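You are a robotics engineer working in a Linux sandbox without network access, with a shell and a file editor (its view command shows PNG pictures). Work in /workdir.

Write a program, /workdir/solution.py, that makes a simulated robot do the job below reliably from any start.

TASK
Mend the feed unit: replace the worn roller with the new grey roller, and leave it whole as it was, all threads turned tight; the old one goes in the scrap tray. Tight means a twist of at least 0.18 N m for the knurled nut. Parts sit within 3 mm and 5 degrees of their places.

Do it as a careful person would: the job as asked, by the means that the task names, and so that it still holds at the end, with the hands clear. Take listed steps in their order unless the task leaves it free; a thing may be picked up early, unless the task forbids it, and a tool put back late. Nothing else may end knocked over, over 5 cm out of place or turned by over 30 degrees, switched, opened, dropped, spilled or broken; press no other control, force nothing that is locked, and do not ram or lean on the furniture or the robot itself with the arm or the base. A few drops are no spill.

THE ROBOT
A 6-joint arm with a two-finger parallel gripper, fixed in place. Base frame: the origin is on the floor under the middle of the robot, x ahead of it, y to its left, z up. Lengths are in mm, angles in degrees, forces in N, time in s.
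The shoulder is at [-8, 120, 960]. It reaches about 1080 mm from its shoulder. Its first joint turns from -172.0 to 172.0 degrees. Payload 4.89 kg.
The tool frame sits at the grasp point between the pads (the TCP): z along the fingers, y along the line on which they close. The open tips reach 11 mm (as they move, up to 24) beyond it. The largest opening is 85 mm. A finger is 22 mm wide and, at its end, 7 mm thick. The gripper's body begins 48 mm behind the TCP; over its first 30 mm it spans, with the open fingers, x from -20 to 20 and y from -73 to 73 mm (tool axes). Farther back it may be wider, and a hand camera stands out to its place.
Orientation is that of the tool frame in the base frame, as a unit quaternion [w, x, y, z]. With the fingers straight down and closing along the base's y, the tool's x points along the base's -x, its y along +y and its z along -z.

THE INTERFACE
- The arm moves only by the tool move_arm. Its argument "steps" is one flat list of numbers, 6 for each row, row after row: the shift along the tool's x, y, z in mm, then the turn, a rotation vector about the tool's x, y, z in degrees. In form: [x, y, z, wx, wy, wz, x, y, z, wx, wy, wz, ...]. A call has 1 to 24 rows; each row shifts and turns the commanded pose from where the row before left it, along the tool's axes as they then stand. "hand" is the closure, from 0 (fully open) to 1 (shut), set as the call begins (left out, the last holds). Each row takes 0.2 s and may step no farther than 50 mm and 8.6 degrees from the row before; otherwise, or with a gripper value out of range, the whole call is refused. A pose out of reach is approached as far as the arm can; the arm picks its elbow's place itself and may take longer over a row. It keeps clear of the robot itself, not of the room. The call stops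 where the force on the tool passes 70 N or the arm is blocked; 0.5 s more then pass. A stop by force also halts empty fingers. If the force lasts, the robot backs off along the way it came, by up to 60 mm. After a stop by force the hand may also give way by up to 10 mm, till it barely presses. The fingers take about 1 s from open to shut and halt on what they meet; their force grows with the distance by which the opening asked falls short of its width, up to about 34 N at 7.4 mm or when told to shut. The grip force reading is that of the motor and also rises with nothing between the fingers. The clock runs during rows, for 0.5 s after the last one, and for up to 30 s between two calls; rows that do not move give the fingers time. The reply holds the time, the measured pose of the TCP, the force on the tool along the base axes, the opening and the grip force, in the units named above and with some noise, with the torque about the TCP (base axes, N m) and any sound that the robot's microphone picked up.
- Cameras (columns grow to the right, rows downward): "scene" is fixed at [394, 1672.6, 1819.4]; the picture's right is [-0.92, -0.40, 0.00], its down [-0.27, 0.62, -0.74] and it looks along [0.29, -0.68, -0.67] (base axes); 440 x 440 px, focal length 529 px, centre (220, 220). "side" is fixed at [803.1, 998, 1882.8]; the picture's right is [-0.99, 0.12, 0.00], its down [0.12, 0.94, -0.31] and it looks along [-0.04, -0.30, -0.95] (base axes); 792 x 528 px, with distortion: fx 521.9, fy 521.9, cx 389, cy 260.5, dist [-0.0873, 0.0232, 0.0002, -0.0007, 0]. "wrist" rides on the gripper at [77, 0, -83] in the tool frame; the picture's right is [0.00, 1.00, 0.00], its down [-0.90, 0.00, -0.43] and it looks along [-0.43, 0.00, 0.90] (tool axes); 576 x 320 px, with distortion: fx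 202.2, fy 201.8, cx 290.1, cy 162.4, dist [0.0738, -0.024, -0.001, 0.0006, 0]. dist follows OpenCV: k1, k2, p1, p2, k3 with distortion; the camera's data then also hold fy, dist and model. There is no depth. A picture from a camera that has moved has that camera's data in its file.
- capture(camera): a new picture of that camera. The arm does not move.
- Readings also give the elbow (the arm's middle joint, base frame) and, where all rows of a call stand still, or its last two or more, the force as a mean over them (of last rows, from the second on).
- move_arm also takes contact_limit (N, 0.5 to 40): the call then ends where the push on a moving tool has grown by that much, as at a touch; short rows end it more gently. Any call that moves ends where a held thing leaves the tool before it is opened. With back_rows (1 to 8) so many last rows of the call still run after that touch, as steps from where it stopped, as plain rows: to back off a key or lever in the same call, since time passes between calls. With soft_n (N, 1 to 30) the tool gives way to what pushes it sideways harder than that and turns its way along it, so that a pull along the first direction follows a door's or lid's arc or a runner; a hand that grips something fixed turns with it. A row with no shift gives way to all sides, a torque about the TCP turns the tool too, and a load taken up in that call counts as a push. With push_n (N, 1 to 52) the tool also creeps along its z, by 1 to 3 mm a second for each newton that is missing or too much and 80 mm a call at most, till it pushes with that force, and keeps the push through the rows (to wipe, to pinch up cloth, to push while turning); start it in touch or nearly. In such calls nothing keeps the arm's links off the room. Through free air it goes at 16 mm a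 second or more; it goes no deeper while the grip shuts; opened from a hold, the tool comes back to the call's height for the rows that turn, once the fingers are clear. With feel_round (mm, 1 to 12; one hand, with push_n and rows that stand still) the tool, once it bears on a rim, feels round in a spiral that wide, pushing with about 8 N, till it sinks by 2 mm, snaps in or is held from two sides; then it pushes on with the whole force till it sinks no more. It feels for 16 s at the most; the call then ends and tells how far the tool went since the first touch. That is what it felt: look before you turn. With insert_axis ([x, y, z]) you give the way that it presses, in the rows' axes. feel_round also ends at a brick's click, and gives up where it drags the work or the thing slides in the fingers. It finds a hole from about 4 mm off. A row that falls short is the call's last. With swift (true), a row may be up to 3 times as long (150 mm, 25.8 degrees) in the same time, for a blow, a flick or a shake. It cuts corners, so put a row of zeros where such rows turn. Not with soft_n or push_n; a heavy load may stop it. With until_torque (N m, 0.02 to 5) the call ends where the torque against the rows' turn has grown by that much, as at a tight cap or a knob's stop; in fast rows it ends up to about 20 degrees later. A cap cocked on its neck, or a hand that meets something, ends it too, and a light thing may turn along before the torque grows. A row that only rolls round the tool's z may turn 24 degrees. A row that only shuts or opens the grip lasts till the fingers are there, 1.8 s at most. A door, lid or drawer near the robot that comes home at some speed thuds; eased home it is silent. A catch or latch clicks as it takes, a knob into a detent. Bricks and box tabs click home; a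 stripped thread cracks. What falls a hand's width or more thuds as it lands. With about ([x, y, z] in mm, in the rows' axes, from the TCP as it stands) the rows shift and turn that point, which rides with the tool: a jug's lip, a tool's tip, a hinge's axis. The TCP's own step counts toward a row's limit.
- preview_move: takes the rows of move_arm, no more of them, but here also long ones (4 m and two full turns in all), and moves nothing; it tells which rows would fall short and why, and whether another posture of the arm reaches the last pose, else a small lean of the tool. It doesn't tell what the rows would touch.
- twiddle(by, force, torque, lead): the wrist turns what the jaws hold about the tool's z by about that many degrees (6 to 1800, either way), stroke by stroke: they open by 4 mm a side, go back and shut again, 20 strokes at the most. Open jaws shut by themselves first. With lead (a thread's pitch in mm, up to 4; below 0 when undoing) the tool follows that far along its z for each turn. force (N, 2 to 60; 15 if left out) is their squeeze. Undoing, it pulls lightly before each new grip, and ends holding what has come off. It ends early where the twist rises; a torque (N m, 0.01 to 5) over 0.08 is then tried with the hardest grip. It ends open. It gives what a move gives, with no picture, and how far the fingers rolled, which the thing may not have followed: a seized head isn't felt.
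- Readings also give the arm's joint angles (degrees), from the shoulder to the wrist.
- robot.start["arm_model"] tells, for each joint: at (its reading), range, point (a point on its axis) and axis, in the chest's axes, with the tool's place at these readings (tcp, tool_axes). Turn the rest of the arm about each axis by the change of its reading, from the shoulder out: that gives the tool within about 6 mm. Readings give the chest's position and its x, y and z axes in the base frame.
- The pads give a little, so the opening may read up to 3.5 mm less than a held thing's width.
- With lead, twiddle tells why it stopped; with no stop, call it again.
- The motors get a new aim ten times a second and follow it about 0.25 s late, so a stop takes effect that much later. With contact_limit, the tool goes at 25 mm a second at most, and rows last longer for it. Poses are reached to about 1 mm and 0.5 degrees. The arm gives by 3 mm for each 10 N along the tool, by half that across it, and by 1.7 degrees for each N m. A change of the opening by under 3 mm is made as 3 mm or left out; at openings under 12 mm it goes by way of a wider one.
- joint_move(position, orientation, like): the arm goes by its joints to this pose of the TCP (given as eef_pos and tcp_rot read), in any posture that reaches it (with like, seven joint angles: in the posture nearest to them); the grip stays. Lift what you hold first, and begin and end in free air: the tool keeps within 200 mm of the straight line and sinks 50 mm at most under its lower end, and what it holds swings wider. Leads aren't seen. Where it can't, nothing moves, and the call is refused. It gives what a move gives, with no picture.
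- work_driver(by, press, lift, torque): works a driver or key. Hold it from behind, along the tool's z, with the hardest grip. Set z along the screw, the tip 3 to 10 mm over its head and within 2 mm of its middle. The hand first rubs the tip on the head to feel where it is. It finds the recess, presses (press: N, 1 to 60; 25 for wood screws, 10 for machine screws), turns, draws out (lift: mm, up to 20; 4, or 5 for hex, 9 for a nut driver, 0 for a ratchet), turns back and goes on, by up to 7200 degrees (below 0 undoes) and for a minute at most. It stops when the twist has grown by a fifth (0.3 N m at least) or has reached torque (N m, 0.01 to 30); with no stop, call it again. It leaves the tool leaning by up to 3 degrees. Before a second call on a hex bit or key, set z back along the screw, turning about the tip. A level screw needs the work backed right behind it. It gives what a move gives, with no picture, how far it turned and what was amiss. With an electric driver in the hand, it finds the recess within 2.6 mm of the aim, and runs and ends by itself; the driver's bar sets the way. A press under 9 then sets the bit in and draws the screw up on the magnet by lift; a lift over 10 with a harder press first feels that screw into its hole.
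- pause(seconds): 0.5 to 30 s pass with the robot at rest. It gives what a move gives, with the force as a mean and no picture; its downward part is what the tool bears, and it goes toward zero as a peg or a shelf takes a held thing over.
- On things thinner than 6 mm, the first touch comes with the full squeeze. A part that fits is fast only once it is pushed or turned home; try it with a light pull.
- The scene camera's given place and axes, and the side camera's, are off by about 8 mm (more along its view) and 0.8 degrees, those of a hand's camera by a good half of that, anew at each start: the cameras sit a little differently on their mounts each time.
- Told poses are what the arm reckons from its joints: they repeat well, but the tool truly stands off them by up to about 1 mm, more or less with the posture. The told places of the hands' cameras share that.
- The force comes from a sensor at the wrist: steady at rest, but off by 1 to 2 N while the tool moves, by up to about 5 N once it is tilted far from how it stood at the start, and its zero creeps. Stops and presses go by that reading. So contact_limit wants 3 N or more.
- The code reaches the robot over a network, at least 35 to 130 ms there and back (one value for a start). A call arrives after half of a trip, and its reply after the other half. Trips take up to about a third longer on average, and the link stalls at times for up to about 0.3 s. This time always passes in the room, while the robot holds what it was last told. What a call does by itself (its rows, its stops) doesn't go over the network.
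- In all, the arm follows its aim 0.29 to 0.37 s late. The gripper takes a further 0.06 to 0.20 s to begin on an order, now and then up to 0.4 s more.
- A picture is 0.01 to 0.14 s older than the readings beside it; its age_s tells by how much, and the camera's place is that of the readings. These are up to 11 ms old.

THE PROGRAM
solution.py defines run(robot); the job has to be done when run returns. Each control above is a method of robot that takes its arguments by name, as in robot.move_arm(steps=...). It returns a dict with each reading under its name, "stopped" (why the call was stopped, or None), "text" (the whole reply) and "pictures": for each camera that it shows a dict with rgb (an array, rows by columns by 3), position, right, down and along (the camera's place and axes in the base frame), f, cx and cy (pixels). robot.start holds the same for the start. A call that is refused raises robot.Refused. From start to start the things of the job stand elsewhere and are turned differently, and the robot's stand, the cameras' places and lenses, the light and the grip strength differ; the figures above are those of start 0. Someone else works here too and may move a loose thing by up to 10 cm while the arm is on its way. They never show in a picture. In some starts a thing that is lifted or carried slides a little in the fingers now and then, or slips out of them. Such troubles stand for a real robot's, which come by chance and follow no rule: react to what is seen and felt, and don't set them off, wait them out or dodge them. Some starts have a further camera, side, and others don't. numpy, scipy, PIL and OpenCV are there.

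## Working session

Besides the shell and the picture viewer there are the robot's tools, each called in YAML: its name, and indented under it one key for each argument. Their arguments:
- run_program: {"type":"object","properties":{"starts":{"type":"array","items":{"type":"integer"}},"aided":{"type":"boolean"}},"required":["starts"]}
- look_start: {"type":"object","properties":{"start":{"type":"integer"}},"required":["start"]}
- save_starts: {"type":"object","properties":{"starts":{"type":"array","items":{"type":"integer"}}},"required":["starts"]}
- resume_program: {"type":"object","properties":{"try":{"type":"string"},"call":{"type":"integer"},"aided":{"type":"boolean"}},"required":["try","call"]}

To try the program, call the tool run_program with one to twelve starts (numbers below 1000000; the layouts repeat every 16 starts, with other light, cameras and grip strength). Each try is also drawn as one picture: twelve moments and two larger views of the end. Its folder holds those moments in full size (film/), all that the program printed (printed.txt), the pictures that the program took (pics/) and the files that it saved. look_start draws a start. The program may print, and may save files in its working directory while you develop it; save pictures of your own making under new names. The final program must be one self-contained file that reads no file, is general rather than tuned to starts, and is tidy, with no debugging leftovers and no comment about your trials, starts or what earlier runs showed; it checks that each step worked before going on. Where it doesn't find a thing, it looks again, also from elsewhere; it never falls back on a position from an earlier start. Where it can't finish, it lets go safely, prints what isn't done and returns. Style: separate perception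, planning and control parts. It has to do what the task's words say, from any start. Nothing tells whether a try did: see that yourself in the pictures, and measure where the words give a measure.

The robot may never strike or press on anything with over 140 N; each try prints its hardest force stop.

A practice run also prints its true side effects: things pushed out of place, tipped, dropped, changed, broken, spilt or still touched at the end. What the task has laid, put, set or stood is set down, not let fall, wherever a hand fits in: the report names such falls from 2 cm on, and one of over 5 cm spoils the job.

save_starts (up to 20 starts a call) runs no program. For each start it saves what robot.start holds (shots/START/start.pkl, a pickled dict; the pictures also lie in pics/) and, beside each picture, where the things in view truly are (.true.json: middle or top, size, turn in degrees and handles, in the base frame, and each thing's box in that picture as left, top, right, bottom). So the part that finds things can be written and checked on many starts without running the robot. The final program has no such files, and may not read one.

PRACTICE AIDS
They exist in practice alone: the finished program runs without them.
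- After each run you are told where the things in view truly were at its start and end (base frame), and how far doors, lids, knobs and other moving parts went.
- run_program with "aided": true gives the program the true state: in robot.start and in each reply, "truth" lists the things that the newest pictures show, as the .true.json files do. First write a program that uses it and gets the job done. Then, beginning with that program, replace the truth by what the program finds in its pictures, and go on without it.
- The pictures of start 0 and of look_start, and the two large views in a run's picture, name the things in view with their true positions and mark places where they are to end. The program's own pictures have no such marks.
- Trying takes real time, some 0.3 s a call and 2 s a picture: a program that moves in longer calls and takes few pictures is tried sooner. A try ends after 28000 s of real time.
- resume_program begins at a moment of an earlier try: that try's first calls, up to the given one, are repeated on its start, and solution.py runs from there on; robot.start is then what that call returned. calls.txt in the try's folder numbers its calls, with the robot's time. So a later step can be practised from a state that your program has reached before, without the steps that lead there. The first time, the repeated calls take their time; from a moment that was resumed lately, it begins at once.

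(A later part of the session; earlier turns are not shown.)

View /workdir/dev/v.png

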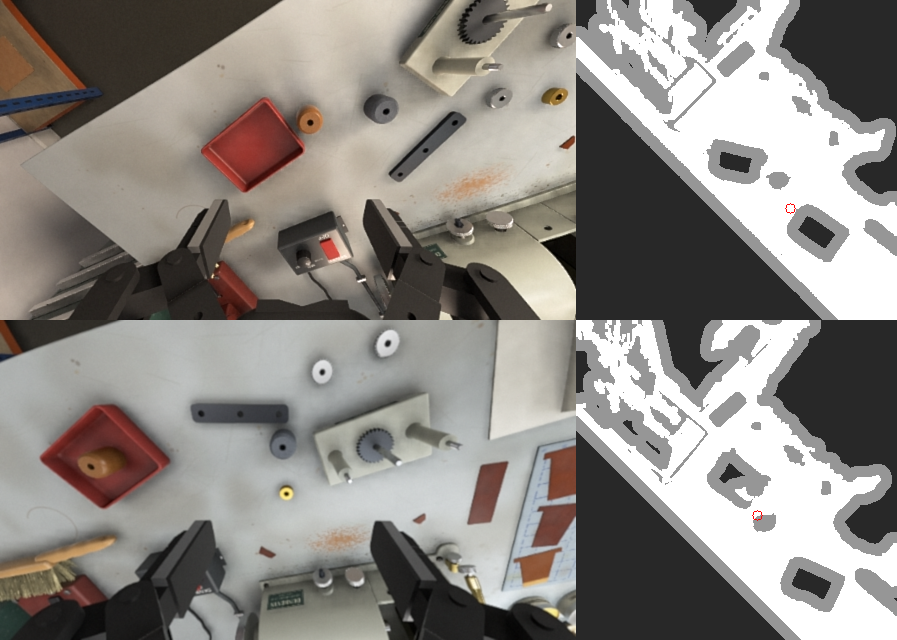

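```bash
cd /workdir; wc -l src/*; cat src/a_model.py src/b_view.py
```

```text
  195 src/a_model.py
  236 src/b_view.py
  189 src/c_search.py
   80 src/d_room.py
  216 src/d_scene.py
  356 src/e_plan.py
  141 src/f_control.py
  616 src/g_job.py
 2029 total
"""Replaces the worn roller of the feed unit with the new grey one.

The file has five parts: the geometry of the things, perception, planning, control and the job.
Lengths are in mm, angles in degrees, forces in N and torques in N m. A pose is a 4 x 4 matrix.
"""
import copy
from contextlib import suppress
from dataclasses import dataclass, field

import cv2
import numpy as np
from scipy import ndimage
from scipy.spatial import cKDTree
from scipy.spatial.transform import Rotation

# ======================================================================================
# Geometry
# ======================================================================================

UP = np.array([0.0, 0.0, 1.0])


def rotation(vector):
    return Rotation.from_rotvec(vector, degrees=True).as_matrix()


def rotation_vector(matrix):
    return Rotation.from_matrix(matrix).as_rotvec(degrees=True)


def frame(position=(0, 0, 0), axes=None):
    pose = np.eye(4)
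    pose[:3, 3] = position
    if axes is not None:
        pose[:3, :3] = axes
    return pose


def upright(position, yaw=0.0):
    return frame(position, rotation(UP * yaw))


def transform(pose, points):
    return np.asarray(points, float) @ pose[:3, :3].T + pose[:3, 3]


def inverse(pose):
    return frame(-pose[:3, :3].T @ pose[:3, 3], pose[:3, :3].T)


def shifted(pose, shift):
    return frame(pose[:3, 3] + shift, pose[:3, :3])


def unit_vector(vector):
    return vector / np.maximum(np.linalg.norm(vector, axis=-1, keepdims=True), 1e-9)


def heading(angle):
    return np.array([np.cos(np.radians(angle)), np.sin(np.radians(angle)), 0.0])


def bearing(vector):
    return float(np.degrees(np.arctan2(vector[1], vector[0])))


def wrap(angle, period=360.0):
    return (angle + period / 2) % period - period / 2


def yaw_of(pose):
    return bearing(pose[:3, 0])


def tilt_of(pose):
    """The angle between a pose's z axis and the vertical, either way up."""
    return float(np.degrees(np.arccos(min(1.0, abs(pose[2, 2])))))


def gap(a, b):
    """The level distance between two poses."""
    return float(np.linalg.norm(a[:2, 3] - b[:2, 3]))


def distance(a, b):
    return float(np.linalg.norm(a[:3, 3] - b[:3, 3]))


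def angle_between(a, b):
    return float(np.linalg.norm(rotation_vector(a[:3, :3] @ b[:3, :3].T)))


def ring(radius, z, x=0.0, count=36):
    angles = np.linspace(0, 2 * np.pi, count, endpoint=False)
    return np.stack([x + radius * np.cos(angles), radius * np.sin(angles), np.full(count, z)], 1)


def rounded_rectangle(length, width, corner, z):
    angles = np.linspace(0, np.pi / 2, 5)
    points = []
    for quarter, (sx, sy) in enumerate([(1, 1), (-1, 1), (-1, -1), (1, -1)]):
        for angle in angles + quarter * np.pi / 2:
            points.append([sx * (length / 2 - corner) + corner * np.cos(angle),
                           sy * (width / 2 - corner) + corner * np.sin(angle), z])
    return np.array(points)


@dataclass
class Solid:
    """A convex body: points that span it, and the rims and holes on its flat faces.

    A rim or hole is (closed line of points, +1 on the top face or -1 on the bottom face).
    """
    hull: np.ndarray
    rims: list = field(default_factory=list)
    holes: list = field(default_factory=list)
    weight: float = 1.0

    def moved(self, x=0.0, z=0.0):
        shift = np.array([x, 0.0, z])
        return Solid(self.hull + shift, [(line + shift, side) for line, side in self.rims],
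                     [(line + shift, side) for line, side in self.holes], self.weight)


def turned(profile, bore=0.0, weight=1.0):
    """A body of revolution from (radius, z) pairs, the same at both ends."""
    hull = np.vstack([ring(r, side * z) for r, z in profile for side in (1, -1)])
    radius, top = max(profile, key=lambda pair: pair[1])
    return Solid(hull, [(ring(radius, side * top), side) for side in (1, -1)],
                 [(ring(bore, side * top), side) for side in (1, -1) if bore], weight)


def slab(length, width, height, corner, holes=(), weight=1.0):
    faces = [(rounded_rectangle(length, width, corner, side * height / 2), side) for side in (1, -1)]
    bores = [(ring(r, side * height / 2, x), side) for x, r in holes for side in (1, -1)]
    return Solid(np.vstack([line for line, _ in faces]), faces, bores, weight)


@dataclass(frozen=True, eq=False)
class Kind:
    """A kind of loose part. Its frame is at its middle, with z along its bore."""
    name: str
    solid: Solid
    length: float
    width: float
    height: float
    colour: str
    seat: float       # height of its middle over the bench, in the assembled unit

    @property
    def round(self):
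        return self.length == self.width


STUD_SPACING = 52.0
STUD_TOP = 102.0
SHAFT_TOP = 96.0
BASE_TOP = 22.0
THREAD_PITCH = 1.0
THREAD_LENGTH = 6.0

ROLLER_SOLID = turned([(14.5, 20.0), (17.6, 16.6), (18.1, 4.0)], bore=4.3)
NUT_SOLID = Solid(np.vstack([ring(r, z) for r, z in ((12, 7), (13, 6), (13, -2.2), (12, -3.2), (7, -7))]),
                  [(ring(12, 7), 1)], [(ring(3.2, 7), 1), (ring(3.2, -7), -1)])
NUT = Kind("knurled nut", NUT_SOLID, 26, 26, 14, "steel", 101.0)
PLATE = Kind("bridge plate", slab(130, 24, 9, 6, [(-STUD_SPACING, 3.8), (0, 4.2), (STUD_SPACING, 3.8)]),
             130, 24, 9, "dark", 89.5)
BUSH = Kind("brass bush", turned([(11.0, 6.0)], bore=4.3), 22, 22, 12, "brass", 78.0)
WORN_ROLLER = Kind("worn roller", ROLLER_SOLID, 36, 36, 40, "brown", 52.0)
GREY_ROLLER = Kind("grey roller", ROLLER_SOLID, 36, 36, 40, "dark", 52.0)
TRAY = Kind("scrap tray", slab(130, 100, 28, 4), 130, 100, 28, "red", 0.0)
TRAY_FLOOR = 4.0
TRAY_WALLS = [np.array([(x, y, z) for x in xs for y in ys for z in (-14, 14)]) * [side, side, 1]
              for xs, ys in (((62, 65), (-50, 50)), ((-65, 65), (47, 50))) for side in (1, -1)]

# The unit's frame lies on the bench under the shaft, with x toward a stud.
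BARE_UNIT = [slab(143, 83, BASE_TOP, 1).moved(z=BASE_TOP / 2),
             turned([(22.0, 5.0)], weight=0.3).moved(z=27.0),
             turned([(4.0, 31.0)], weight=0.5).moved(z=SHAFT_TOP - 33.0)]
for stud in (-STUD_SPACING, STUD_SPACING):
    BARE_UNIT += [Solid(np.vstack([ring(10.6, BASE_TOP, stud), ring(8.5, BASE_TOP + 6, stud)]), weight=0.5),
                  turned([(8.0, 29.0)]).moved(stud, 56.0), turned([(3.0, 8.5)]).moved(stud, STUD_TOP - 8.5)]


def seat_offset(kind, stud=0):
    return frame((stud * STUD_SPACING, 0, kind.seat))


def unit_solids(fitted):
    """The solids of the unit with these (kind, stud) parts on it; stud is -1 or 1, or 0 for the shaft."""
    return BARE_UNIT + [kind.solid.moved(stud * STUD_SPACING, kind.seat) for kind, stud in fitted]


def lowest_point(kind, pose):
    return transform(pose, kind.solid.hull)[:, 2].min()


# ======================================================================================
# Perception
# ======================================================================================

def finger_reach(opening):
    """How far the fingertips stand beyond the TCP."""
    return float(np.interp(opening, [12, 25, 35, 42, 59, 85], [23.9, 23.6, 22.9, 22.1, 18.8, 10.7]))


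class View:
    """A picture of the hand camera. `mount` is the shared correction of the camera's told pose."""

    def __init__(self, picture, tool, opening, mount):
        axes = np.stack([picture["right"], picture["down"], picture["along"]], 1)
        self.told = frame(picture["position"], Rotation.from_matrix(axes).as_matrix())
        self.tool, self.opening, self.mount = tool, opening, mount
        self.focal = np.array([picture["f"], picture.get("fy", picture["f"])])
        self.centre = np.array([picture["cx"], picture["cy"]])
        self.dist = np.asarray(picture.get("dist", np.zeros(5)), float)
        self.image = cv2.GaussianBlur(np.asarray(picture["rgb"], np.float32), (0, 0), 0.6)
        self.free = np.zeros(self.image.shape[:2], np.uint8)
        self.hide_fingers()

    def copy(self):
        twin = copy.copy(self)
        twin.free = self.free.copy()
        return twin

    def pose(self, mount=None):
        mount = self.mount if mount is None else mount
        return self.told @ frame(mount[:3], rotation(mount[3:]))

    def project(self, points, mount=None):
        local = transform(inverse(self.pose(mount)), points)
        depth = np.maximum(local[..., 2], 1e-3)
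        x, y = local[..., 0] / depth, local[..., 1] / depth
        k1, k2, p1, p2, k3 = self.dist
        r2 = np.minimum(x * x + y * y, 3.5)
        gain = 1 + r2 * (k1 + r2 * (k2 + r2 * k3))
        xy = np.clip(x * y, -3.5, 3.5)
        u = x * gain + 2 * p1 * xy + p2 * (r2 + 2 * np.minimum(x * x, 3.5))
        v = y * gain + 2 * p2 * xy + p1 * (r2 + 2 * np.minimum(y * y, 3.5))
        return np.clip(np.stack([u, v], -1) * self.focal + self.centre, -1e4, 1e4)

    def rays(self, pixels):
        """The directions, in the base frame, along which these pixels look."""
        matrix = np.array([[self.focal[0], 0, self.centre[0]], [0, self.focal[1], self.centre[1]], [0, 0, 1]])
        flat = cv2.undistortPoints(np.asarray(pixels, float).reshape(-1, 1, 2), matrix, self.dist)[:, 0]
        return (np.column_stack([flat, np.ones(len(flat))]) @ self.pose()[:3, :3].T).reshape(*pixels.shape[:-1], 3)

    def sample(self, pixels, image=None):
        """The picture's values at an array (rows, columns, 2) of pixel positions."""
        pixels = np.asarray(pixels, np.float32)
        return cv2.remap(self.image if image is None else image, pixels[..., 0], pixels[..., 1],
                         cv2.INTER_LINEAR, borderMode=cv2.BORDER_CONSTANT)

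    def shows(self, pixels):
        height, width = self.free.shape
        u, v = np.rint(pixels[..., 0]).astype(int), np.rint(pixels[..., 1]).astype(int)
        return self.free[np.clip(v, 0, height - 1), np.clip(u, 0, width - 1)] > 0

    def hull_of(self, points):
        return cv2.convexHull(np.rint(self.project(points)).astype(np.int32))

    def hide(self, points):
        """Leaves out what the hull of these points covers."""
        hull = self.hull_of(points)
        cv2.fillConvexPoly(self.free, hull, 0)
        cv2.polylines(self.free, [hull], True, 0, 5)

    def hide_fingers(self):
        """Marks the whole picture as usable but for the fingers."""
        self.free[2:-2, 2:-2] = 1
        half, tip = self.opening / 2, finger_reach(self.opening)
        pad = [(x, y, z) for x in (-11.5, 11.5) for y in (half, half + 8) for z in (tip, tip - 38)]
        back = [(x, y, z) for x in (-14, 14) for y, z in
                ((half + 6, tip - 8), (half + 15, tip - 20), (half + 3, tip - 50), (half + 24, tip - 50))]
        link = [(x, y, z) for x in (-20, 20) for y, z in
                ((half + 4, tip - 44), (half + 26, tip - 42), (74, -48), (74, -80), (8, -75))]
        for piece in (pad, back, link):
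            for side in (1, -1):
                self.hide(transform(self.tool, np.array(piece) * [1, side, 1]))
        self.hide(transform(self.tool, [(x, y, z) for x in (-22, 22) for y in (-40, 40) for z in (-50, -80)]))


@dataclass
class Edges:
    """Points on a model's edges as one view shows them, with the outward normals in the picture."""
    points: np.ndarray
    normals: np.ndarray
    weights: np.ndarray
    is_hole: np.ndarray


def spread_along(line, pixels, spacing):
    """Points on a closed line that lie evenly spaced in the picture, and the line's direction at them."""
    line, pixels = np.vstack([line, line[:1]]), np.vstack([pixels, pixels[:1]])
    steps = np.diff(pixels, axis=0)
    run = np.concatenate([[0], np.cumsum(np.linalg.norm(steps, axis=1) + 1e-9)])
    count = int(np.clip(run[-1] / spacing, 8, 160))
    at = (np.arange(count) + 0.5) * run[-1] / count
    piece = np.searchsorted(run, at) - 1
    share = ((at - run[piece]) / (run[piece + 1] - run[piece]))[:, None]
    return line[piece] + share * (line[piece + 1] - line[piece]), unit_vector(line[piece + 1] - line[piece])


def visible_edges(view, solids, pose, spacing=2.5):
    """The outlines, rims and holes of the solids that the view can see at this pose."""
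    eye = transform(inverse(pose), view.pose()[:3, 3])
    outlines, found = [], []
    for index, solid in enumerate(solids):
        pixels = view.project(transform(pose, solid.hull))
        order = cv2.convexHull(pixels.astype(np.float32), returnPoints=False)[:, 0]
        outlines.append(pixels[order])
        if solid.weight == 0:
            continue
        lines = [(solid.hull[order], solid.weight, "outline")]
        for group, weight, sort in ((solid.rims, 0.5, "rim"), (solid.holes, 2.0, "hole")):
            lines += [(line, solid.weight * weight, sort) for line, side in group if side * (eye[2] - line[0, 2]) > 5]
        for line, weight, sort in lines:
            pixels = view.project(transform(pose, line))
            points, tangents = spread_along(line, pixels, spacing / 2 if sort == "hole" else spacing)
            at = view.project(transform(pose, points))
            along = unit_vector(view.project(transform(pose, points + 0.1 * tangents)) - at)
            normals = along[:, ::-1] * [1, -1]
            normals *= np.sign(np.sum(normals * (at - pixels.mean(0))))
            keep = view.shows(at)
            if sort == "rim":
                keep &= depth_inside(outlines[index], at) > 2.5
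            found.append((index, points[keep], at[keep], normals[keep], weight, sort == "hole"))
    heights = [transform(pose, solid.hull)[:, 2].max() for solid in solids]
    edges = []
    for index, points, at, normals, weight, is_hole in found:
        keep = np.ones(len(points), bool)
        level = transform(pose, points)[:, 2]
        for other, outline in enumerate(outlines):
            if other != index and len(points):
                keep &= (level > heights[other] - 0.6) | (depth_inside(outline, at) < -1.0)
        count = int(keep.sum())
        edges.append((points[keep], normals[keep], np.full(count, weight), np.full(count, is_hole)))
    return Edges(*(np.concatenate(column) for column in zip(*edges)))


def depth_inside(polygon, pixels):
    """How deep the pixels lie inside a convex polygon; below zero outside."""
    normals = unit_vector(np.roll(polygon, -1, 0) - polygon)[:, ::-1] * [1, -1]
    offsets = np.sum(normals * polygon, 1)
    sign = np.sign(np.sum(offsets - normals @ polygon.mean(0)))
    return np.min(sign * (offsets - pixels @ normals.T), axis=1)


def nearest_edge(view, pixels, edges, reach):
    """Searches along each normal for the picture's edge: its offset in pixels and its clarity, 0 to 1."""
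    offsets = np.arange(-reach - 1, reach + 1.01, 0.5)
    line = pixels[:, None] + offsets[None, :, None] * edges.normals[:, None]
    aside = 0.7 * (edges.normals[:, ::-1] * [1, -1])[:, None]
    left, right = view.sample(line + aside), view.sample(line - aside)
    profile = (left + right) / 2
    gain = 300 / (profile[:, 1:-1] + 200)
    slope = gain * (profile[:, 2:] - profile[:, :-2])
    across, along = np.mean(slope ** 2, -1), np.mean((gain * (left - right)[:, 1:-1] / 1.4) ** 2, -1)
    strength = np.sqrt(across)
    strength[edges.is_hole] *= slope[edges.is_hole].mean(-1) > 0
    aligned = (across / (across + along + 1e-6)) ** 3
    peaks = (strength[:, 1:-1] >= strength[:, :-2]) & (strength[:, 1:-1] > strength[:, 2:])
    rating = peaks * (aligned * np.sqrt(strength))[:, 1:-1] * np.exp(-0.5 * (offsets[2:-2] / reach) ** 2)
    rows, best = np.arange(len(pixels)), np.argmax(rating, 1) + 1
    before, peak, after = (strength[rows, best + step] for step in (-1, 0, 1))
    fine = 0.25 * (before - after) / np.minimum(before - 2 * peak + after, -1e-6)
    clarity = (rating[rows, best - 1] > 0) * aligned[rows, best] * peak ** 2 / (peak ** 2 + 5.0 ** 2)
    return offsets[best + 1] + np.clip(fine, -0.25, 0.25), clarity


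def nudged(pose, change, axes):
    """The pose shifted by change[:3] and turned about its own middle by change[3:], along these axes."""
    return frame(pose[:3, 3] + axes @ change[:3], rotation(axes @ change[3:]) @ pose[:3, :3])


FLAT = (20, 20, 0, 0, 0, 20)       # how far a pose may give: x, y, z and the three turns
ROUND = (20, 20, 0, 0, 0, 0)
SINKING = (20, 20, 20, 0, 0, 20)
ANYHOW = (20, 20, 10, 30, 30, 30)
MOUNT_PLAY = (5, 5, 5, 0.5, 0.5, 0.5)


def fit_edges(views, solids, pose, play=FLAT, reaches=(6, 4, 2.5, 1.5, 1.5), calibrate=False, axes=np.eye(3)):
    """Moves the pose, and with `calibrate` the camera's mount, until the edges lie on the pictures' edges."""
    mount = views[0].mount
    play = np.concatenate([play, MOUNT_PLAY if calibrate else np.zeros(6)])
    free = np.flatnonzero(play)
    total = np.concatenate([np.zeros(6), mount])
    for reach in reaches:
        rows, errors, weights = [], [], []
        for view in views:
            edges = visible_edges(view, solids, pose)
            if len(edges.points) < 5:
                continue
            at = view.project(transform(pose, edges.points))
            offset, clarity = nearest_edge(view, at, edges, reach)
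            columns = []
            for index in free:
                change = np.eye(12)[index] * 0.01
                moved = view.project(transform(nudged(pose, change[:6], axes), edges.points), mount + change[6:])
                columns.append(np.sum((moved - at) * edges.normals, 1) / 0.01)
            rows.append(np.stack(columns, 1))
            errors.append(offset)
            weights.append(clarity * edges.weights)
        if not rows:
            break
        rows, errors, weights = np.vstack(rows), np.concatenate(errors), np.concatenate(weights)
        step, prior = np.zeros(len(free)), 1 / play[free] ** 2
        for _ in range(6):
            robust = weights / (1 + ((errors - rows @ step) / (0.3 * reach)) ** 2)
            step = np.linalg.solve(rows.T @ (rows * robust[:, None]) + np.diag(prior),
                                   rows.T @ (robust * errors) - prior * total[free])
        change = np.zeros(12)
        change[free] = step
        total += change
        pose = nudged(pose, change[:6], axes)
        mount += change[6:]
    return pose


def edge_support(views, solids, pose):
    """The share of the visible edges that the pictures confirm, and the number of edge points."""
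    confirmed = seen = count = 0.0
    for view in views:
        edges = visible_edges(view, solids, pose)
        if len(edges.points) >= 5:
            offset, clarity = nearest_edge(view, view.project(transform(pose, edges.points)), edges, 2.0)
            confirmed += np.sum(edges.weights * clarity * np.exp(-0.5 * (offset / 0.8) ** 2))
            seen += edges.weights.sum()
            count += len(edges.points)
    return confirmed / max(seen, 1e-9), count
```

```bash
cd /workdir; cat src/c_search.py src/d_room.py
```

```text
class Grid:
    """A square of level cells around a point."""

    def __init__(self, centre, half, cell):
        self.cell = cell
        steps = np.arange(-half, half + cell / 2, cell)
        self.xy = np.stack(np.meshgrid(centre[0] + steps, centre[1] + steps), -1)

    def look(self, view, z):
        """The view laid flat at height z, and where it shows anything."""
        pixels = view.project(np.dstack([self.xy, np.full(self.xy.shape[:2], z)]))
        return view.sample(pixels), view.shows(pixels)

    def index(self, points):
        index = np.rint((np.asarray(points)[..., :2] - self.xy[0, 0]) / self.cell).astype(np.int32)
        return np.clip(index, 0, len(self.xy) - 1)

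    def value(self, values, points):
        index = self.index(points)
        return values[index[..., 1], index[..., 0]]


@dataclass
class Region:
    """Where to search: within a radius of a point and no farther than `slack` from bare bench."""
    centre: np.ndarray
    radius: float
    bench: "BenchMap"
    slack: float

    def holds(self, xy):
        return ((np.linalg.norm(xy - self.centre[:2], axis=-1) <= self.radius)
                & (self.bench.grid.value(self.bench.from_bare, xy) <= self.slack))


def usual_colour(samples):
    """The middle colour of the brighter half of the samples."""
    return np.median(samples[samples.sum(1) >= np.median(samples.sum(1))], 0)


def colour_measure(rgb, colour):
    """Rises with how much each pixel has of the colour."""
    red, green, blue = rgb[..., 0], rgb[..., 1], rgb[..., 2]
    total = red + green + blue + 60
    if colour == "brown":
        return 3 * (red - blue) / total
    if colour == "brass":
        return 2 * (red + green - 2 * blue) / total
    if colour == "red":
        return 3 * (red - green) / total
    return -np.log(total)


def best_cells(score, spacing, count):
    peaks = np.argwhere((score == ndimage.maximum_filter(score, spacing | 1)) & (score > 0))
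    return sorted(map(tuple, peaks), key=lambda peak: -score[peak])[:count]


def find_blobs(views, region, z, colour, size, count):
    """The (x, y, 0) at which a disc of this colour and size, at height z, stands out from plain surroundings."""
    grid = Grid(region.centre, region.radius + size, float(np.clip(size / 8, 1.5, 4)))
    total, seen = np.zeros((2, *grid.xy.shape[:2]), np.float32)
    for view in views:
        rgb, shown = grid.look(view, z)
        if shown.any():
            measure = colour_measure(rgb, colour)
            total += shown * (measure - np.median(measure[shown]))
            seen += shown
    flat, known = total / np.maximum(seen, 1), (seen > 0).astype(np.float32)
    steps = np.arange(-int(1.5 * size / grid.cell), int(1.5 * size / grid.cell) + 1) * grid.cell / size
    radius = np.hypot(*np.meshgrid(steps, steps))
    disc, band = (mask / np.float32(mask.sum()) for mask in (radius <= 0.45, (radius > 0.8) & (radius <= 1.3)))
    covered = [cv2.filter2D(known, -1, kernel) for kernel in (disc, band)]
    inner = cv2.filter2D(flat, -1, disc) / np.maximum(covered[0], 0.3)
    outer, square = (cv2.filter2D(flat ** power, -1, band) / np.maximum(covered[1], 0.3) for power in (1, 2))
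    score = (inner - outer - 0.05) / (np.sqrt(np.maximum(square - outer ** 2, 0)) + 0.12)
    score *= (np.minimum(*covered) > 0.4) & region.holds(grid.xy)
    return [(*grid.xy[cell], 0.0) for cell in best_cells(score, int(size / grid.cell), count)]


def find_outlines(views, region, z, solids, count):
    """The (x, y, yaw) at which the rims of the solids' top faces, with their frame at height z, match best."""
    grid = Grid(region.centre, region.radius + 90, 3.0)
    levels = {}
    for solid in solids:
        for line, side in solid.rims + solid.holes:
            if side > 0 and solid.weight > 0.9:
                points, tangents = spread_along(line, line[:, :2], 4.0)
                marks = np.column_stack([points[:, 0] + 1j * points[:, 1], tangents[:, 1] - 1j * tangents[:, 0]])
                levels[line[0, 2]] = np.vstack([levels.get(line[0, 2], marks[:0]), marks])
    yaws = np.arange(0, 180, 4.0)
    margin = 30
    size = len(grid.xy) - 2 * margin
    scores = np.zeros((len(yaws), size, size), np.float32)
    for level, marks in levels.items():
        total, seen = np.zeros(grid.xy.shape[:2], complex), np.zeros(grid.xy.shape[:2])
        for view in views:
            rgb, shown = grid.look(view, z + level)
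            slope = cv2.Sobel(rgb, cv2.CV_32F, 1, 0) + 1j * cv2.Sobel(rgb, cv2.CV_32F, 0, 1)
            shown = ndimage.binary_erosion(shown)
            total += shown * np.sum(slope ** 2, -1) / (np.sum(np.abs(slope) ** 2, -1) + 3 * 50.0 ** 2)
            seen += shown
        doubled = (total / np.maximum(seen, 1)).astype(np.complex64)
        for score, yaw in zip(scores, yaws):
            for place, normal in marks * np.exp(1j * np.radians(yaw)):
                row, column = (margin + int(round(value / grid.cell)) for value in (place.imag, place.real))
                score += (doubled[row:row + size, column:column + size] * np.complex64(np.conj(normal ** 2))).real
    xy = grid.xy[margin:-margin, margin:-margin]
    cells = best_cells(scores.max(0) * region.holds(xy), 7, count)
    return [(*xy[cell], yaws[np.argmax(scores[:, cell[0], cell[1]])]) for cell in cells]


def looks_like(views, kind, pose):
    """Whether the part's colour shows at this pose, taking the bench in each view for white."""
    ratios = []
    for view in views:
        mask = np.zeros(view.free.shape, np.uint8)
        cv2.fillConvexPoly(mask, view.hull_of(transform(pose, kind.solid.hull)), 1)
        body = (cv2.erode(mask, np.ones((3, 3), np.uint8)) & view.free) > 0
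        if body.sum() > 15:
            measure = colour_measure(view.image[body], kind.colour)
            truest = np.median(view.image[body][measure >= np.median(measure)], 0)
            ratios.append((truest + 8) / (usual_colour(view.image[view.free > 0][::7]) + 8))
    if not ratios:
        return False
    red, green, blue = np.median(ratios, 0)
    return {"dark": green < 0.85 and 0.65 < red / blue < 1.25,
            "steel": 0.75 < red / blue < 1.3,
            "brown": red > 1.4 * blue and 1.1 < red / green < 2.3,
            "brass": green > 1.3 * blue and red < 1.6 * green,
            "red": red > 1.6 * green and green < 1.3 * blue}[kind.colour]


def resting_poses(kind, x, y, yaw, floor):
    """The ways a part can rest on a level floor: standing, and on its side."""
    poses = [upright((x, y, floor + kind.height / 2), yaw)]
    if kind is not TRAY:
        on_side = frame(axes=rotation([90, 0, 0]))
        turns = np.arange(0, 180, 30) if kind.round else [yaw]
        poses += [upright((x, y, floor + kind.width / 2), turn) @ on_side for turn in turns]
    return poses


def play_of(kind, pose):
    return ROUND if kind.round and tilt_of(pose) < 1 else FLAT


def seeing(views, point, count):
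    """The nearest views that show this point."""
    shown = [view for view in views if view.shows(view.project(point))]
    return sorted(shown, key=lambda view: np.linalg.norm(view.pose()[:3, 3] - point))[:count]


def search_part(views, kind, region, floor, any_pose=False):
    """The (edge support, pose) of all that looks like the part on this floor, the best first."""
    if kind is NUT:
        blobs = find_blobs(views, region, floor + kind.height, kind.colour, 7, 8)
    elif kind.round:
        blobs = find_blobs(views, region, floor + 0.6 * kind.height, kind.colour, kind.width, 5)
    else:
        blobs = find_outlines(views, region, floor + kind.height / 2, [kind.solid], 8)
    found = []
    for x, y, yaw in blobs:
        near = seeing(views, np.array([x, y, floor + kind.height]), 4)
        poses = resting_poses(kind, x, y, yaw, floor)
        if not near or not looks_like(near, kind, poses[0]):
            continue
        for pose in poses if any_pose else poses[:1]:
            pose = fit_edges(near, [kind.solid], pose, play_of(kind, pose))
            support, count = edge_support(near, [kind.solid], pose)
            if count > 25 and looks_like(near, kind, pose):
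                found.append((support, pose))
    return sorted(found, key=lambda item: -item[0])


def search_unit(views, fitted, region, bench, play=FLAT):
    """The (edge support, pose) of the best match for the unit with these parts on it, or (0, None)."""
    solids = unit_solids(fitted)
    best = (0.0, None)
    for x, y, yaw in find_outlines(views, region, bench, solids, 5):
        near = seeing(views, np.array([x, y, bench + 60]), 3)
        if near:
            pose = fit_edges(near, solids, upright((x, y, bench), yaw), play, (8, 6, 4, 2.5, 1.5))
            support, count = edge_support(near, solids, pose)
            if count > 80 and support > best[0]:
                best = (support, pose)
    return best


def stereo_points(reference, others, lowest, highest):
    """Points on whatever has texture, found by sweeping a level plane through views from near one another."""
    eye = reference.pose()[:3, 3]
    rows, columns = reference.free.shape
    coarse = np.stack(np.meshgrid(np.arange(0, columns + 8, 8), np.arange(0, rows + 8, 8)), -1)
    fine = np.stack(np.meshgrid(np.arange(columns), np.arange(rows)), -1).astype(np.float32)
    rays = reference.rays(coarse)
    rays /= np.maximum(-rays[..., 2:], 0.2)
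    drops = 1 / np.linspace(1 / (eye[2] - lowest), 1 / (eye[2] - highest), 80)

    def enlarge(field):
        return cv2.remap(field.astype(np.float32), fine[..., 0] / 8, fine[..., 1] / 8, cv2.INTER_LINEAR)

    def mean(image):
        return cv2.blur(image, (7, 7))

    grey = reference.image.mean(2)
    level = mean(grey)
    spread = np.maximum(mean(grey * grey) - level ** 2, 0) + 1
    greys = [np.dstack([view.image.mean(2), view.free.astype(np.float32)]) for view in others]
    match = np.zeros((len(drops), rows, columns), np.float32)
    for index, drop in enumerate(drops):
        scores = []
        for view, image in zip(others, greys):
            seen, free = cv2.split(view.sample(enlarge(view.project(eye + rays * drop)), image))
            seen_level = mean(seen)
            seen_spread = np.maximum(mean(seen * seen) - seen_level ** 2, 0) + 1
            score = (mean(seen * grey) - seen_level * level) / (0.5 * (spread + seen_spread))
            scores.append(np.where(mean(free) > 0.99, score, 0))
        match[index] = np.sort(scores, 0)[-3:].mean(0)
    best = match.argmax(0)
    rival = np.where(np.abs(np.arange(len(drops))[:, None, None] - best) > 3, match, 0).max(0)
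    sure = (match.max(0) > 0.75) & (match.max(0) > rival + 0.15) & (best > 0) & (best < len(drops) - 1)
    sure &= cv2.erode(reference.free, np.ones((7, 7), np.uint8)) > 0
    sure &= np.hypot(cv2.Sobel(grey, cv2.CV_32F, 1, 0), cv2.Sobel(grey, cv2.CV_32F, 0, 1)) > 25
    return (eye + enlarge(rays) * drops[best][..., None])[sure]


def bench_height(points):
    """The lowest height at which many of the points lie."""
    counts, borders = np.histogram(points[:, 2], np.arange(points[:, 2].min(), points[:, 2].max() + 8, 4))
    counts = ndimage.gaussian_filter1d(counts.astype(float), 1.5)
    peaks = np.flatnonzero((counts == ndimage.maximum_filter1d(counts, 5)) & (counts > 0.3 * counts.max()))
    return float(borders[peaks[0]] + 2)


def obstacle_tops(points, bench, cell=6.0):
    """One point for the top of each cell in which something stands; stray points are left out."""
    points = points[points[:, 2] > bench + 14]
    points = points[cKDTree(points).query_ball_point(points, 10.0, return_length=True) >= 10]
    points = points[np.argsort(-points[:, 2])]
    _, first = np.unique(np.floor(points[:, :2] / cell), axis=0, return_index=True)
    return points[first]


class BenchMap:
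    """Where the bench is bare, as the distances of each spot from clutter, from bare bench and from the edge."""

    def __init__(self, views, centre):
        self.grid = Grid(centre, 480, 3.0)
        plain, dark, seen = np.zeros((3, *self.grid.xy.shape[:2]))
        near = np.linalg.norm(self.grid.xy - centre[:2], axis=-1) < 300
        for view in views:
            rgb, shown = self.grid.look(view, centre[2])
            if (shown & near).sum() < 2000:
                continue
            relative = np.log((rgb + 10) / (usual_colour(rgb[shown & near]) + 10))
            light = relative.mean(-1)
            even = ndimage.maximum_filter(light, 3) - ndimage.minimum_filter(light, 3) < 0.14
            plain += shown & even & (np.ptp(relative, axis=-1) < 0.16) & (light > -0.6)
            dark += shown & (light < -0.7)
            seen += shown
        labels, _ = ndimage.label(ndimage.binary_opening((plain > 0.6 * seen) & (seen >= 3), np.ones((3, 3))))
        bare = (labels > 0) & (labels == np.argmax(np.bincount(labels[near & (labels > 0)], minlength=1)))
        beyond = ndimage.binary_opening(dark >= 0.8 * seen, np.ones((25, 25)))
        self.from_clutter, self.from_edge, self.from_bare = (
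            self.grid.cell * ndimage.distance_transform_edt(np.pad(mask, 1, constant_values=border))[1:-1, 1:-1]
            for mask, border in ((bare, False), (~beyond, False), (~bare, True)))
```

```bash
cd /workdir; cat src/d_scene.py
```

```text
@dataclass(eq=False)
class Part:
    """A part, the stud or shaft that it belongs on, and what is known of it."""
    kind: Kind
    stud: int = 0
    fitted: bool = True
    pose: np.ndarray = None      # where it was last seen, while it is loose
    lost: bool = False
    undone: float = 0.0          # how far a nut stands above its seat
    tight: bool = False
    misses: list = field(default_factory=list)     # where it was looked for in vain
    grips: list = field(default_factory=list)      # the tool poses tried on it since it was last held

    def go_missing(self, pose):
        self.fitted, self.lost, self.pose = False, True, pose
        self.misses.append(pose)

    def turn_up(self, pose):
        """Takes note of where it was found, a long part the same way round as before."""
        if not self.kind.round and self.pose is not None and pose[:3, 0] @ self.pose[:3, 0] < 0:
            pose = pose @ upright((0, 0, 0), 180)
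        self.lost, self.pose = False, pose


SURE_SUPPORT = 0.58     # shares of a model's edges that the pictures confirm
GOOD_SUPPORT = 0.36
HELD_SUPPORT = 0.25


def as_screen(solid):
    """The solid as something that only hides others."""
    return Solid(solid.hull, weight=0.0)


def inside(points, body, margin):
    """Which points lie over or under a convex body, or within the margin of it."""
    return depth_inside(cv2.convexHull(body[:, :2].astype(np.float32))[:, 0].astype(float), points[:, :2]) > -margin


def in_fingers(tool, pose):
    """A part's pose in the tool frame, once the fingers have centred and squared it."""
    held = inverse(tool) @ pose
    z = unit_vector(held[:3, 2] * [1, 0, 1])
    y = np.array([0.0, np.copysign(1.0, held[1, 1]), 0.0])
    return frame(held[:3, 3] * [1, 0, 1], np.stack([np.cross(y, z), y, z], 1))


def level_axes(tool):
    """Axes with y along the fingers' closing line and z up."""
    return rotation(UP * (bearing(tool[:3, 1]) - 90))


def measure_held(view, kind, held):
    """A part's pose in the tool frame just after it is gripped, while its height is still known."""
    play = (3, 0.5, 0, 0, 0, 0 if kind.round else 0.3)
    pose = fit_edges([view], [kind.solid], view.tool @ held, play, (4, 2.5, 1.5, 1.5), axes=level_axes(view.tool))
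    return inverse(view.tool) @ pose if edge_support([view], [kind.solid], pose)[0] > GOOD_SUPPORT else held


def track_held(view, kind, held):
    """The (edge support, pose in the tool frame) of a held part that may have slid down or pivoted."""
    def fit(slide, play, handicap):
        pose = fit_edges([view], [kind.solid], shifted(start, -UP * slide), play, (4, 2.5, 1.5),
                         axes=level_axes(view.tool))
        return edge_support([view], [kind.solid], pose)[0] - handicap, pose

    start, slides = view.tool @ held, np.arange(0, min(kind.height, 24), 3.0)
    slid = [fit(slide, (0.1, 0.1, 5, 0, 0, 0), 0.07) for slide in slides]
    fits = [fit(0.0, (0.4, 0.4, 0, 0, 0, 0), 0.0)] + [item for item in slid if item[1][2, 3] < start[2, 3] - 1.2]
    fits += [fit(slide, (0.5, 0.1, 5, 0, 10, 0), 0.15) for slide in slides]
    support, pose = max(fits, key=lambda item: item[0])
    return support, inverse(view.tool) @ pose


class Scene:
    """What is known of the bench and of the things on it."""

    def __init__(self):
        self.worn, self.grey = Part(WORN_ROLLER), Part(GREY_ROLLER, fitted=False)
        self.bush, self.plate, self.nuts = Part(BUSH), Part(PLATE), [Part(NUT, -1), Part(NUT, 1)]
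        self.tray = Part(TRAY, fitted=False)
        self.parts = [self.worn, self.grey, self.bush, self.plate, *self.nuts]
        self.things = [self.tray, *self.parts]
        self.unit = self.map = None
        self.room = np.zeros((0, 3))

    @property
    def bench(self):
        return self.unit[2, 3]

    def fitted(self):
        return [(part.kind, part.stud) for part in self.parts if part.fitted]

    def seat(self, part):
        return self.unit @ seat_offset(part.kind, part.stud)

    def place(self, part):
        return shifted(self.seat(part), UP * part.undone) if part.fitted else part.pose

    def bodies(self, without=None):
        """The hulls of the things whose place is known."""
        bodies = [transform(self.unit, solid.hull) for solid in BARE_UNIT]
        bodies += [transform(self.place(part), part.kind.solid.hull) for part in self.parts
                   if part is not without and not part.lost and self.place(part) is not None]
        if self.tray is not without and self.tray.pose is not None:
            bodies += [transform(self.tray.pose, wall) for wall in TRAY_WALLS]
        return bodies

    def lift_all(self, rise):
        self.unit = shifted(self.unit, UP * rise)
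        self.room = self.room + UP * rise
        for part in (self.grey, self.tray):
            part.pose = None if part.pose is None else shifted(part.pose, UP * rise)

    def set_room(self, points):
        self.room = obstacle_tops(points, self.bench)
        self.clear_room()

    def clear_room(self):
        """Takes the points that belong to the known things out of the room."""
        for body in self.bodies():
            self.room = self.room[~inside(self.room, body, 12)]

    def screened(self, view, part, pose):
        """The view without what the other things hide of a part at this pose."""
        view = view.copy()
        eye, bottom = view.pose()[:3, 3], lowest_point(part.kind, pose)
        for body in self.bodies(without=part):
            nearer = np.linalg.norm(body[:, :2] - eye[:2], axis=1).min() < gap(view.pose(), pose)
            through = np.linalg.norm(body[:, :2].mean(0) - pose[:2, 3]) < 5
            if nearer and not through and body[:, 2].max() > bottom + 5 and part.kind is not TRAY:
                view.hide(body)
        return view

    def track_unit(self, views):
        """Follows the unit by its fixed parts. Returns whether it was seen."""
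        solids = BARE_UNIT + [as_screen(solid) for solid in unit_solids(self.fitted())[len(BARE_UNIT):]]
        fits = [fit_edges(views, solids, self.unit, FLAT, reaches) for reaches in ((2.5, 1.5, 1.5), (9, 6, 4, 2.5, 1.5))]
        (support, count), pose = max(((edge_support(views, solids, pose), pose) for pose in fits),
                                     key=lambda fit: fit[0])
        if support > GOOD_SUPPORT and count > 80:
            self.unit = pose
            return True
        return False

    def track(self, views, part):
        """Follows a loose part that has moved little. Returns whether it was seen."""
        kind, start = part.kind, part.pose
        views = [self.screened(view, part, start) for view in views]
        fits = [fit_edges(views, [kind.solid], start, play_of(kind, start), reaches)
                for reaches in ((2.5, 1.5, 1.5), (9, 6, 4, 2.5, 1.5))]
        (support, count), pose = max(((edge_support(views, [kind.solid], pose), pose) for pose in fits),
                                     key=lambda fit: fit[0])
        if count > 25 and (support > SURE_SUPPORT or support > GOOD_SUPPORT and looks_like(views, kind, pose)):
            part.pose = pose
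            return True
        return False

    def floors(self):
        """The (hull, height over the bench) of the things that a loose part may come to rest on."""
        floors = [(transform(self.unit, BARE_UNIT[0].hull), BASE_TOP)]
        if self.tray.pose is not None:
            floors.append((transform(self.tray.pose, TRAY.solid.hull), TRAY_FLOOR))
        if self.plate.fitted:
            floors.append((transform(self.seat(self.plate), PLATE.solid.hull), PLATE.seat + PLATE.height / 2))
        return floors

    def floors_under(self, pose):
        return [height for hull, height in self.floors() if inside(pose[None, :3, 3], hull, 0)[0]] or [0.0]

    def candidates(self, views, part, centre, radius):
        """The (edge support, pose) of all that may be this loose part, the best first."""
        if part is self.tray:
            found = search_part(views, TRAY, Region(centre, radius, self.map, 80), self.bench)
            return [(support, pose) for support, pose in found if support > GOOD_SUPPORT]
        regions = [(Region(centre, radius, self.map, 35), 0.0)]
        regions += [(Region(hull.mean(0), 75, self.map, 100), height) for hull, height in self.floors()]
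        others = [self.place(other) for other in self.parts
                  if other is not part and not other.lost and self.place(other) is not None]
        others += [self.seat(nut) for nut in self.nuts]
        found = [(support, pose) for region, floor in regions
                 for support, pose in search_part(views, part.kind, region, self.bench + floor, any_pose=True)
                 if support > GOOD_SUPPORT + 0.05 and floor in self.floors_under(pose)
                 and all(distance(pose, other) > 12 for other in others)
                 and sum(gap(pose, miss) < 10 for miss in part.misses) < 3]
        return sorted(found, key=lambda item: -item[0])

    def may_be_seated(self, part):
        """Whether the part's seat is open and has all that belongs under it."""
        if part is self.tray:
            return False
        under = [other.kind.seat for other in self.parts if other.fitted and other.kind is not NUT]
        if part.kind is NUT:
            return self.plate.fitted
        return len(under) == [GREY_ROLLER.seat, BUSH.seat, PLATE.seat].index(part.kind.seat)

    def is_seated(self, views, part, least=HELD_SUPPORT):
        """Whether a part that nothing covers is seen at its place on the unit."""
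        kind, seat = part.kind, shifted(self.seat(part), UP * part.undone)
        views = [self.screened(view, part, seat) for view in views]
        pose = fit_edges(views, [kind.solid], seat, play_of(kind, seat), (3, 2, 1.5))
        return edge_support(views, [kind.solid], pose)[0] > least and gap(pose, seat) < 2.5

    def find_seated(self, views, part):
        """Whether a lost part has come to rest on its shaft or stud. It then counts as fitted."""
        if self.may_be_seated(part):
            for part.undone in (THREAD_LENGTH, THREAD_LENGTH / 2, 0.0) if part.kind is NUT else (0.0,):
                if self.is_seated(views, part, GOOD_SUPPORT):
                    part.fitted, part.lost, part.tight, part.pose = True, False, False, None
                    return True
        return False

    def is_scrapped(self, part):
        return not (part.fitted or part.lost or part.pose is None) and TRAY_FLOOR in self.floors_under(part.pose)
```

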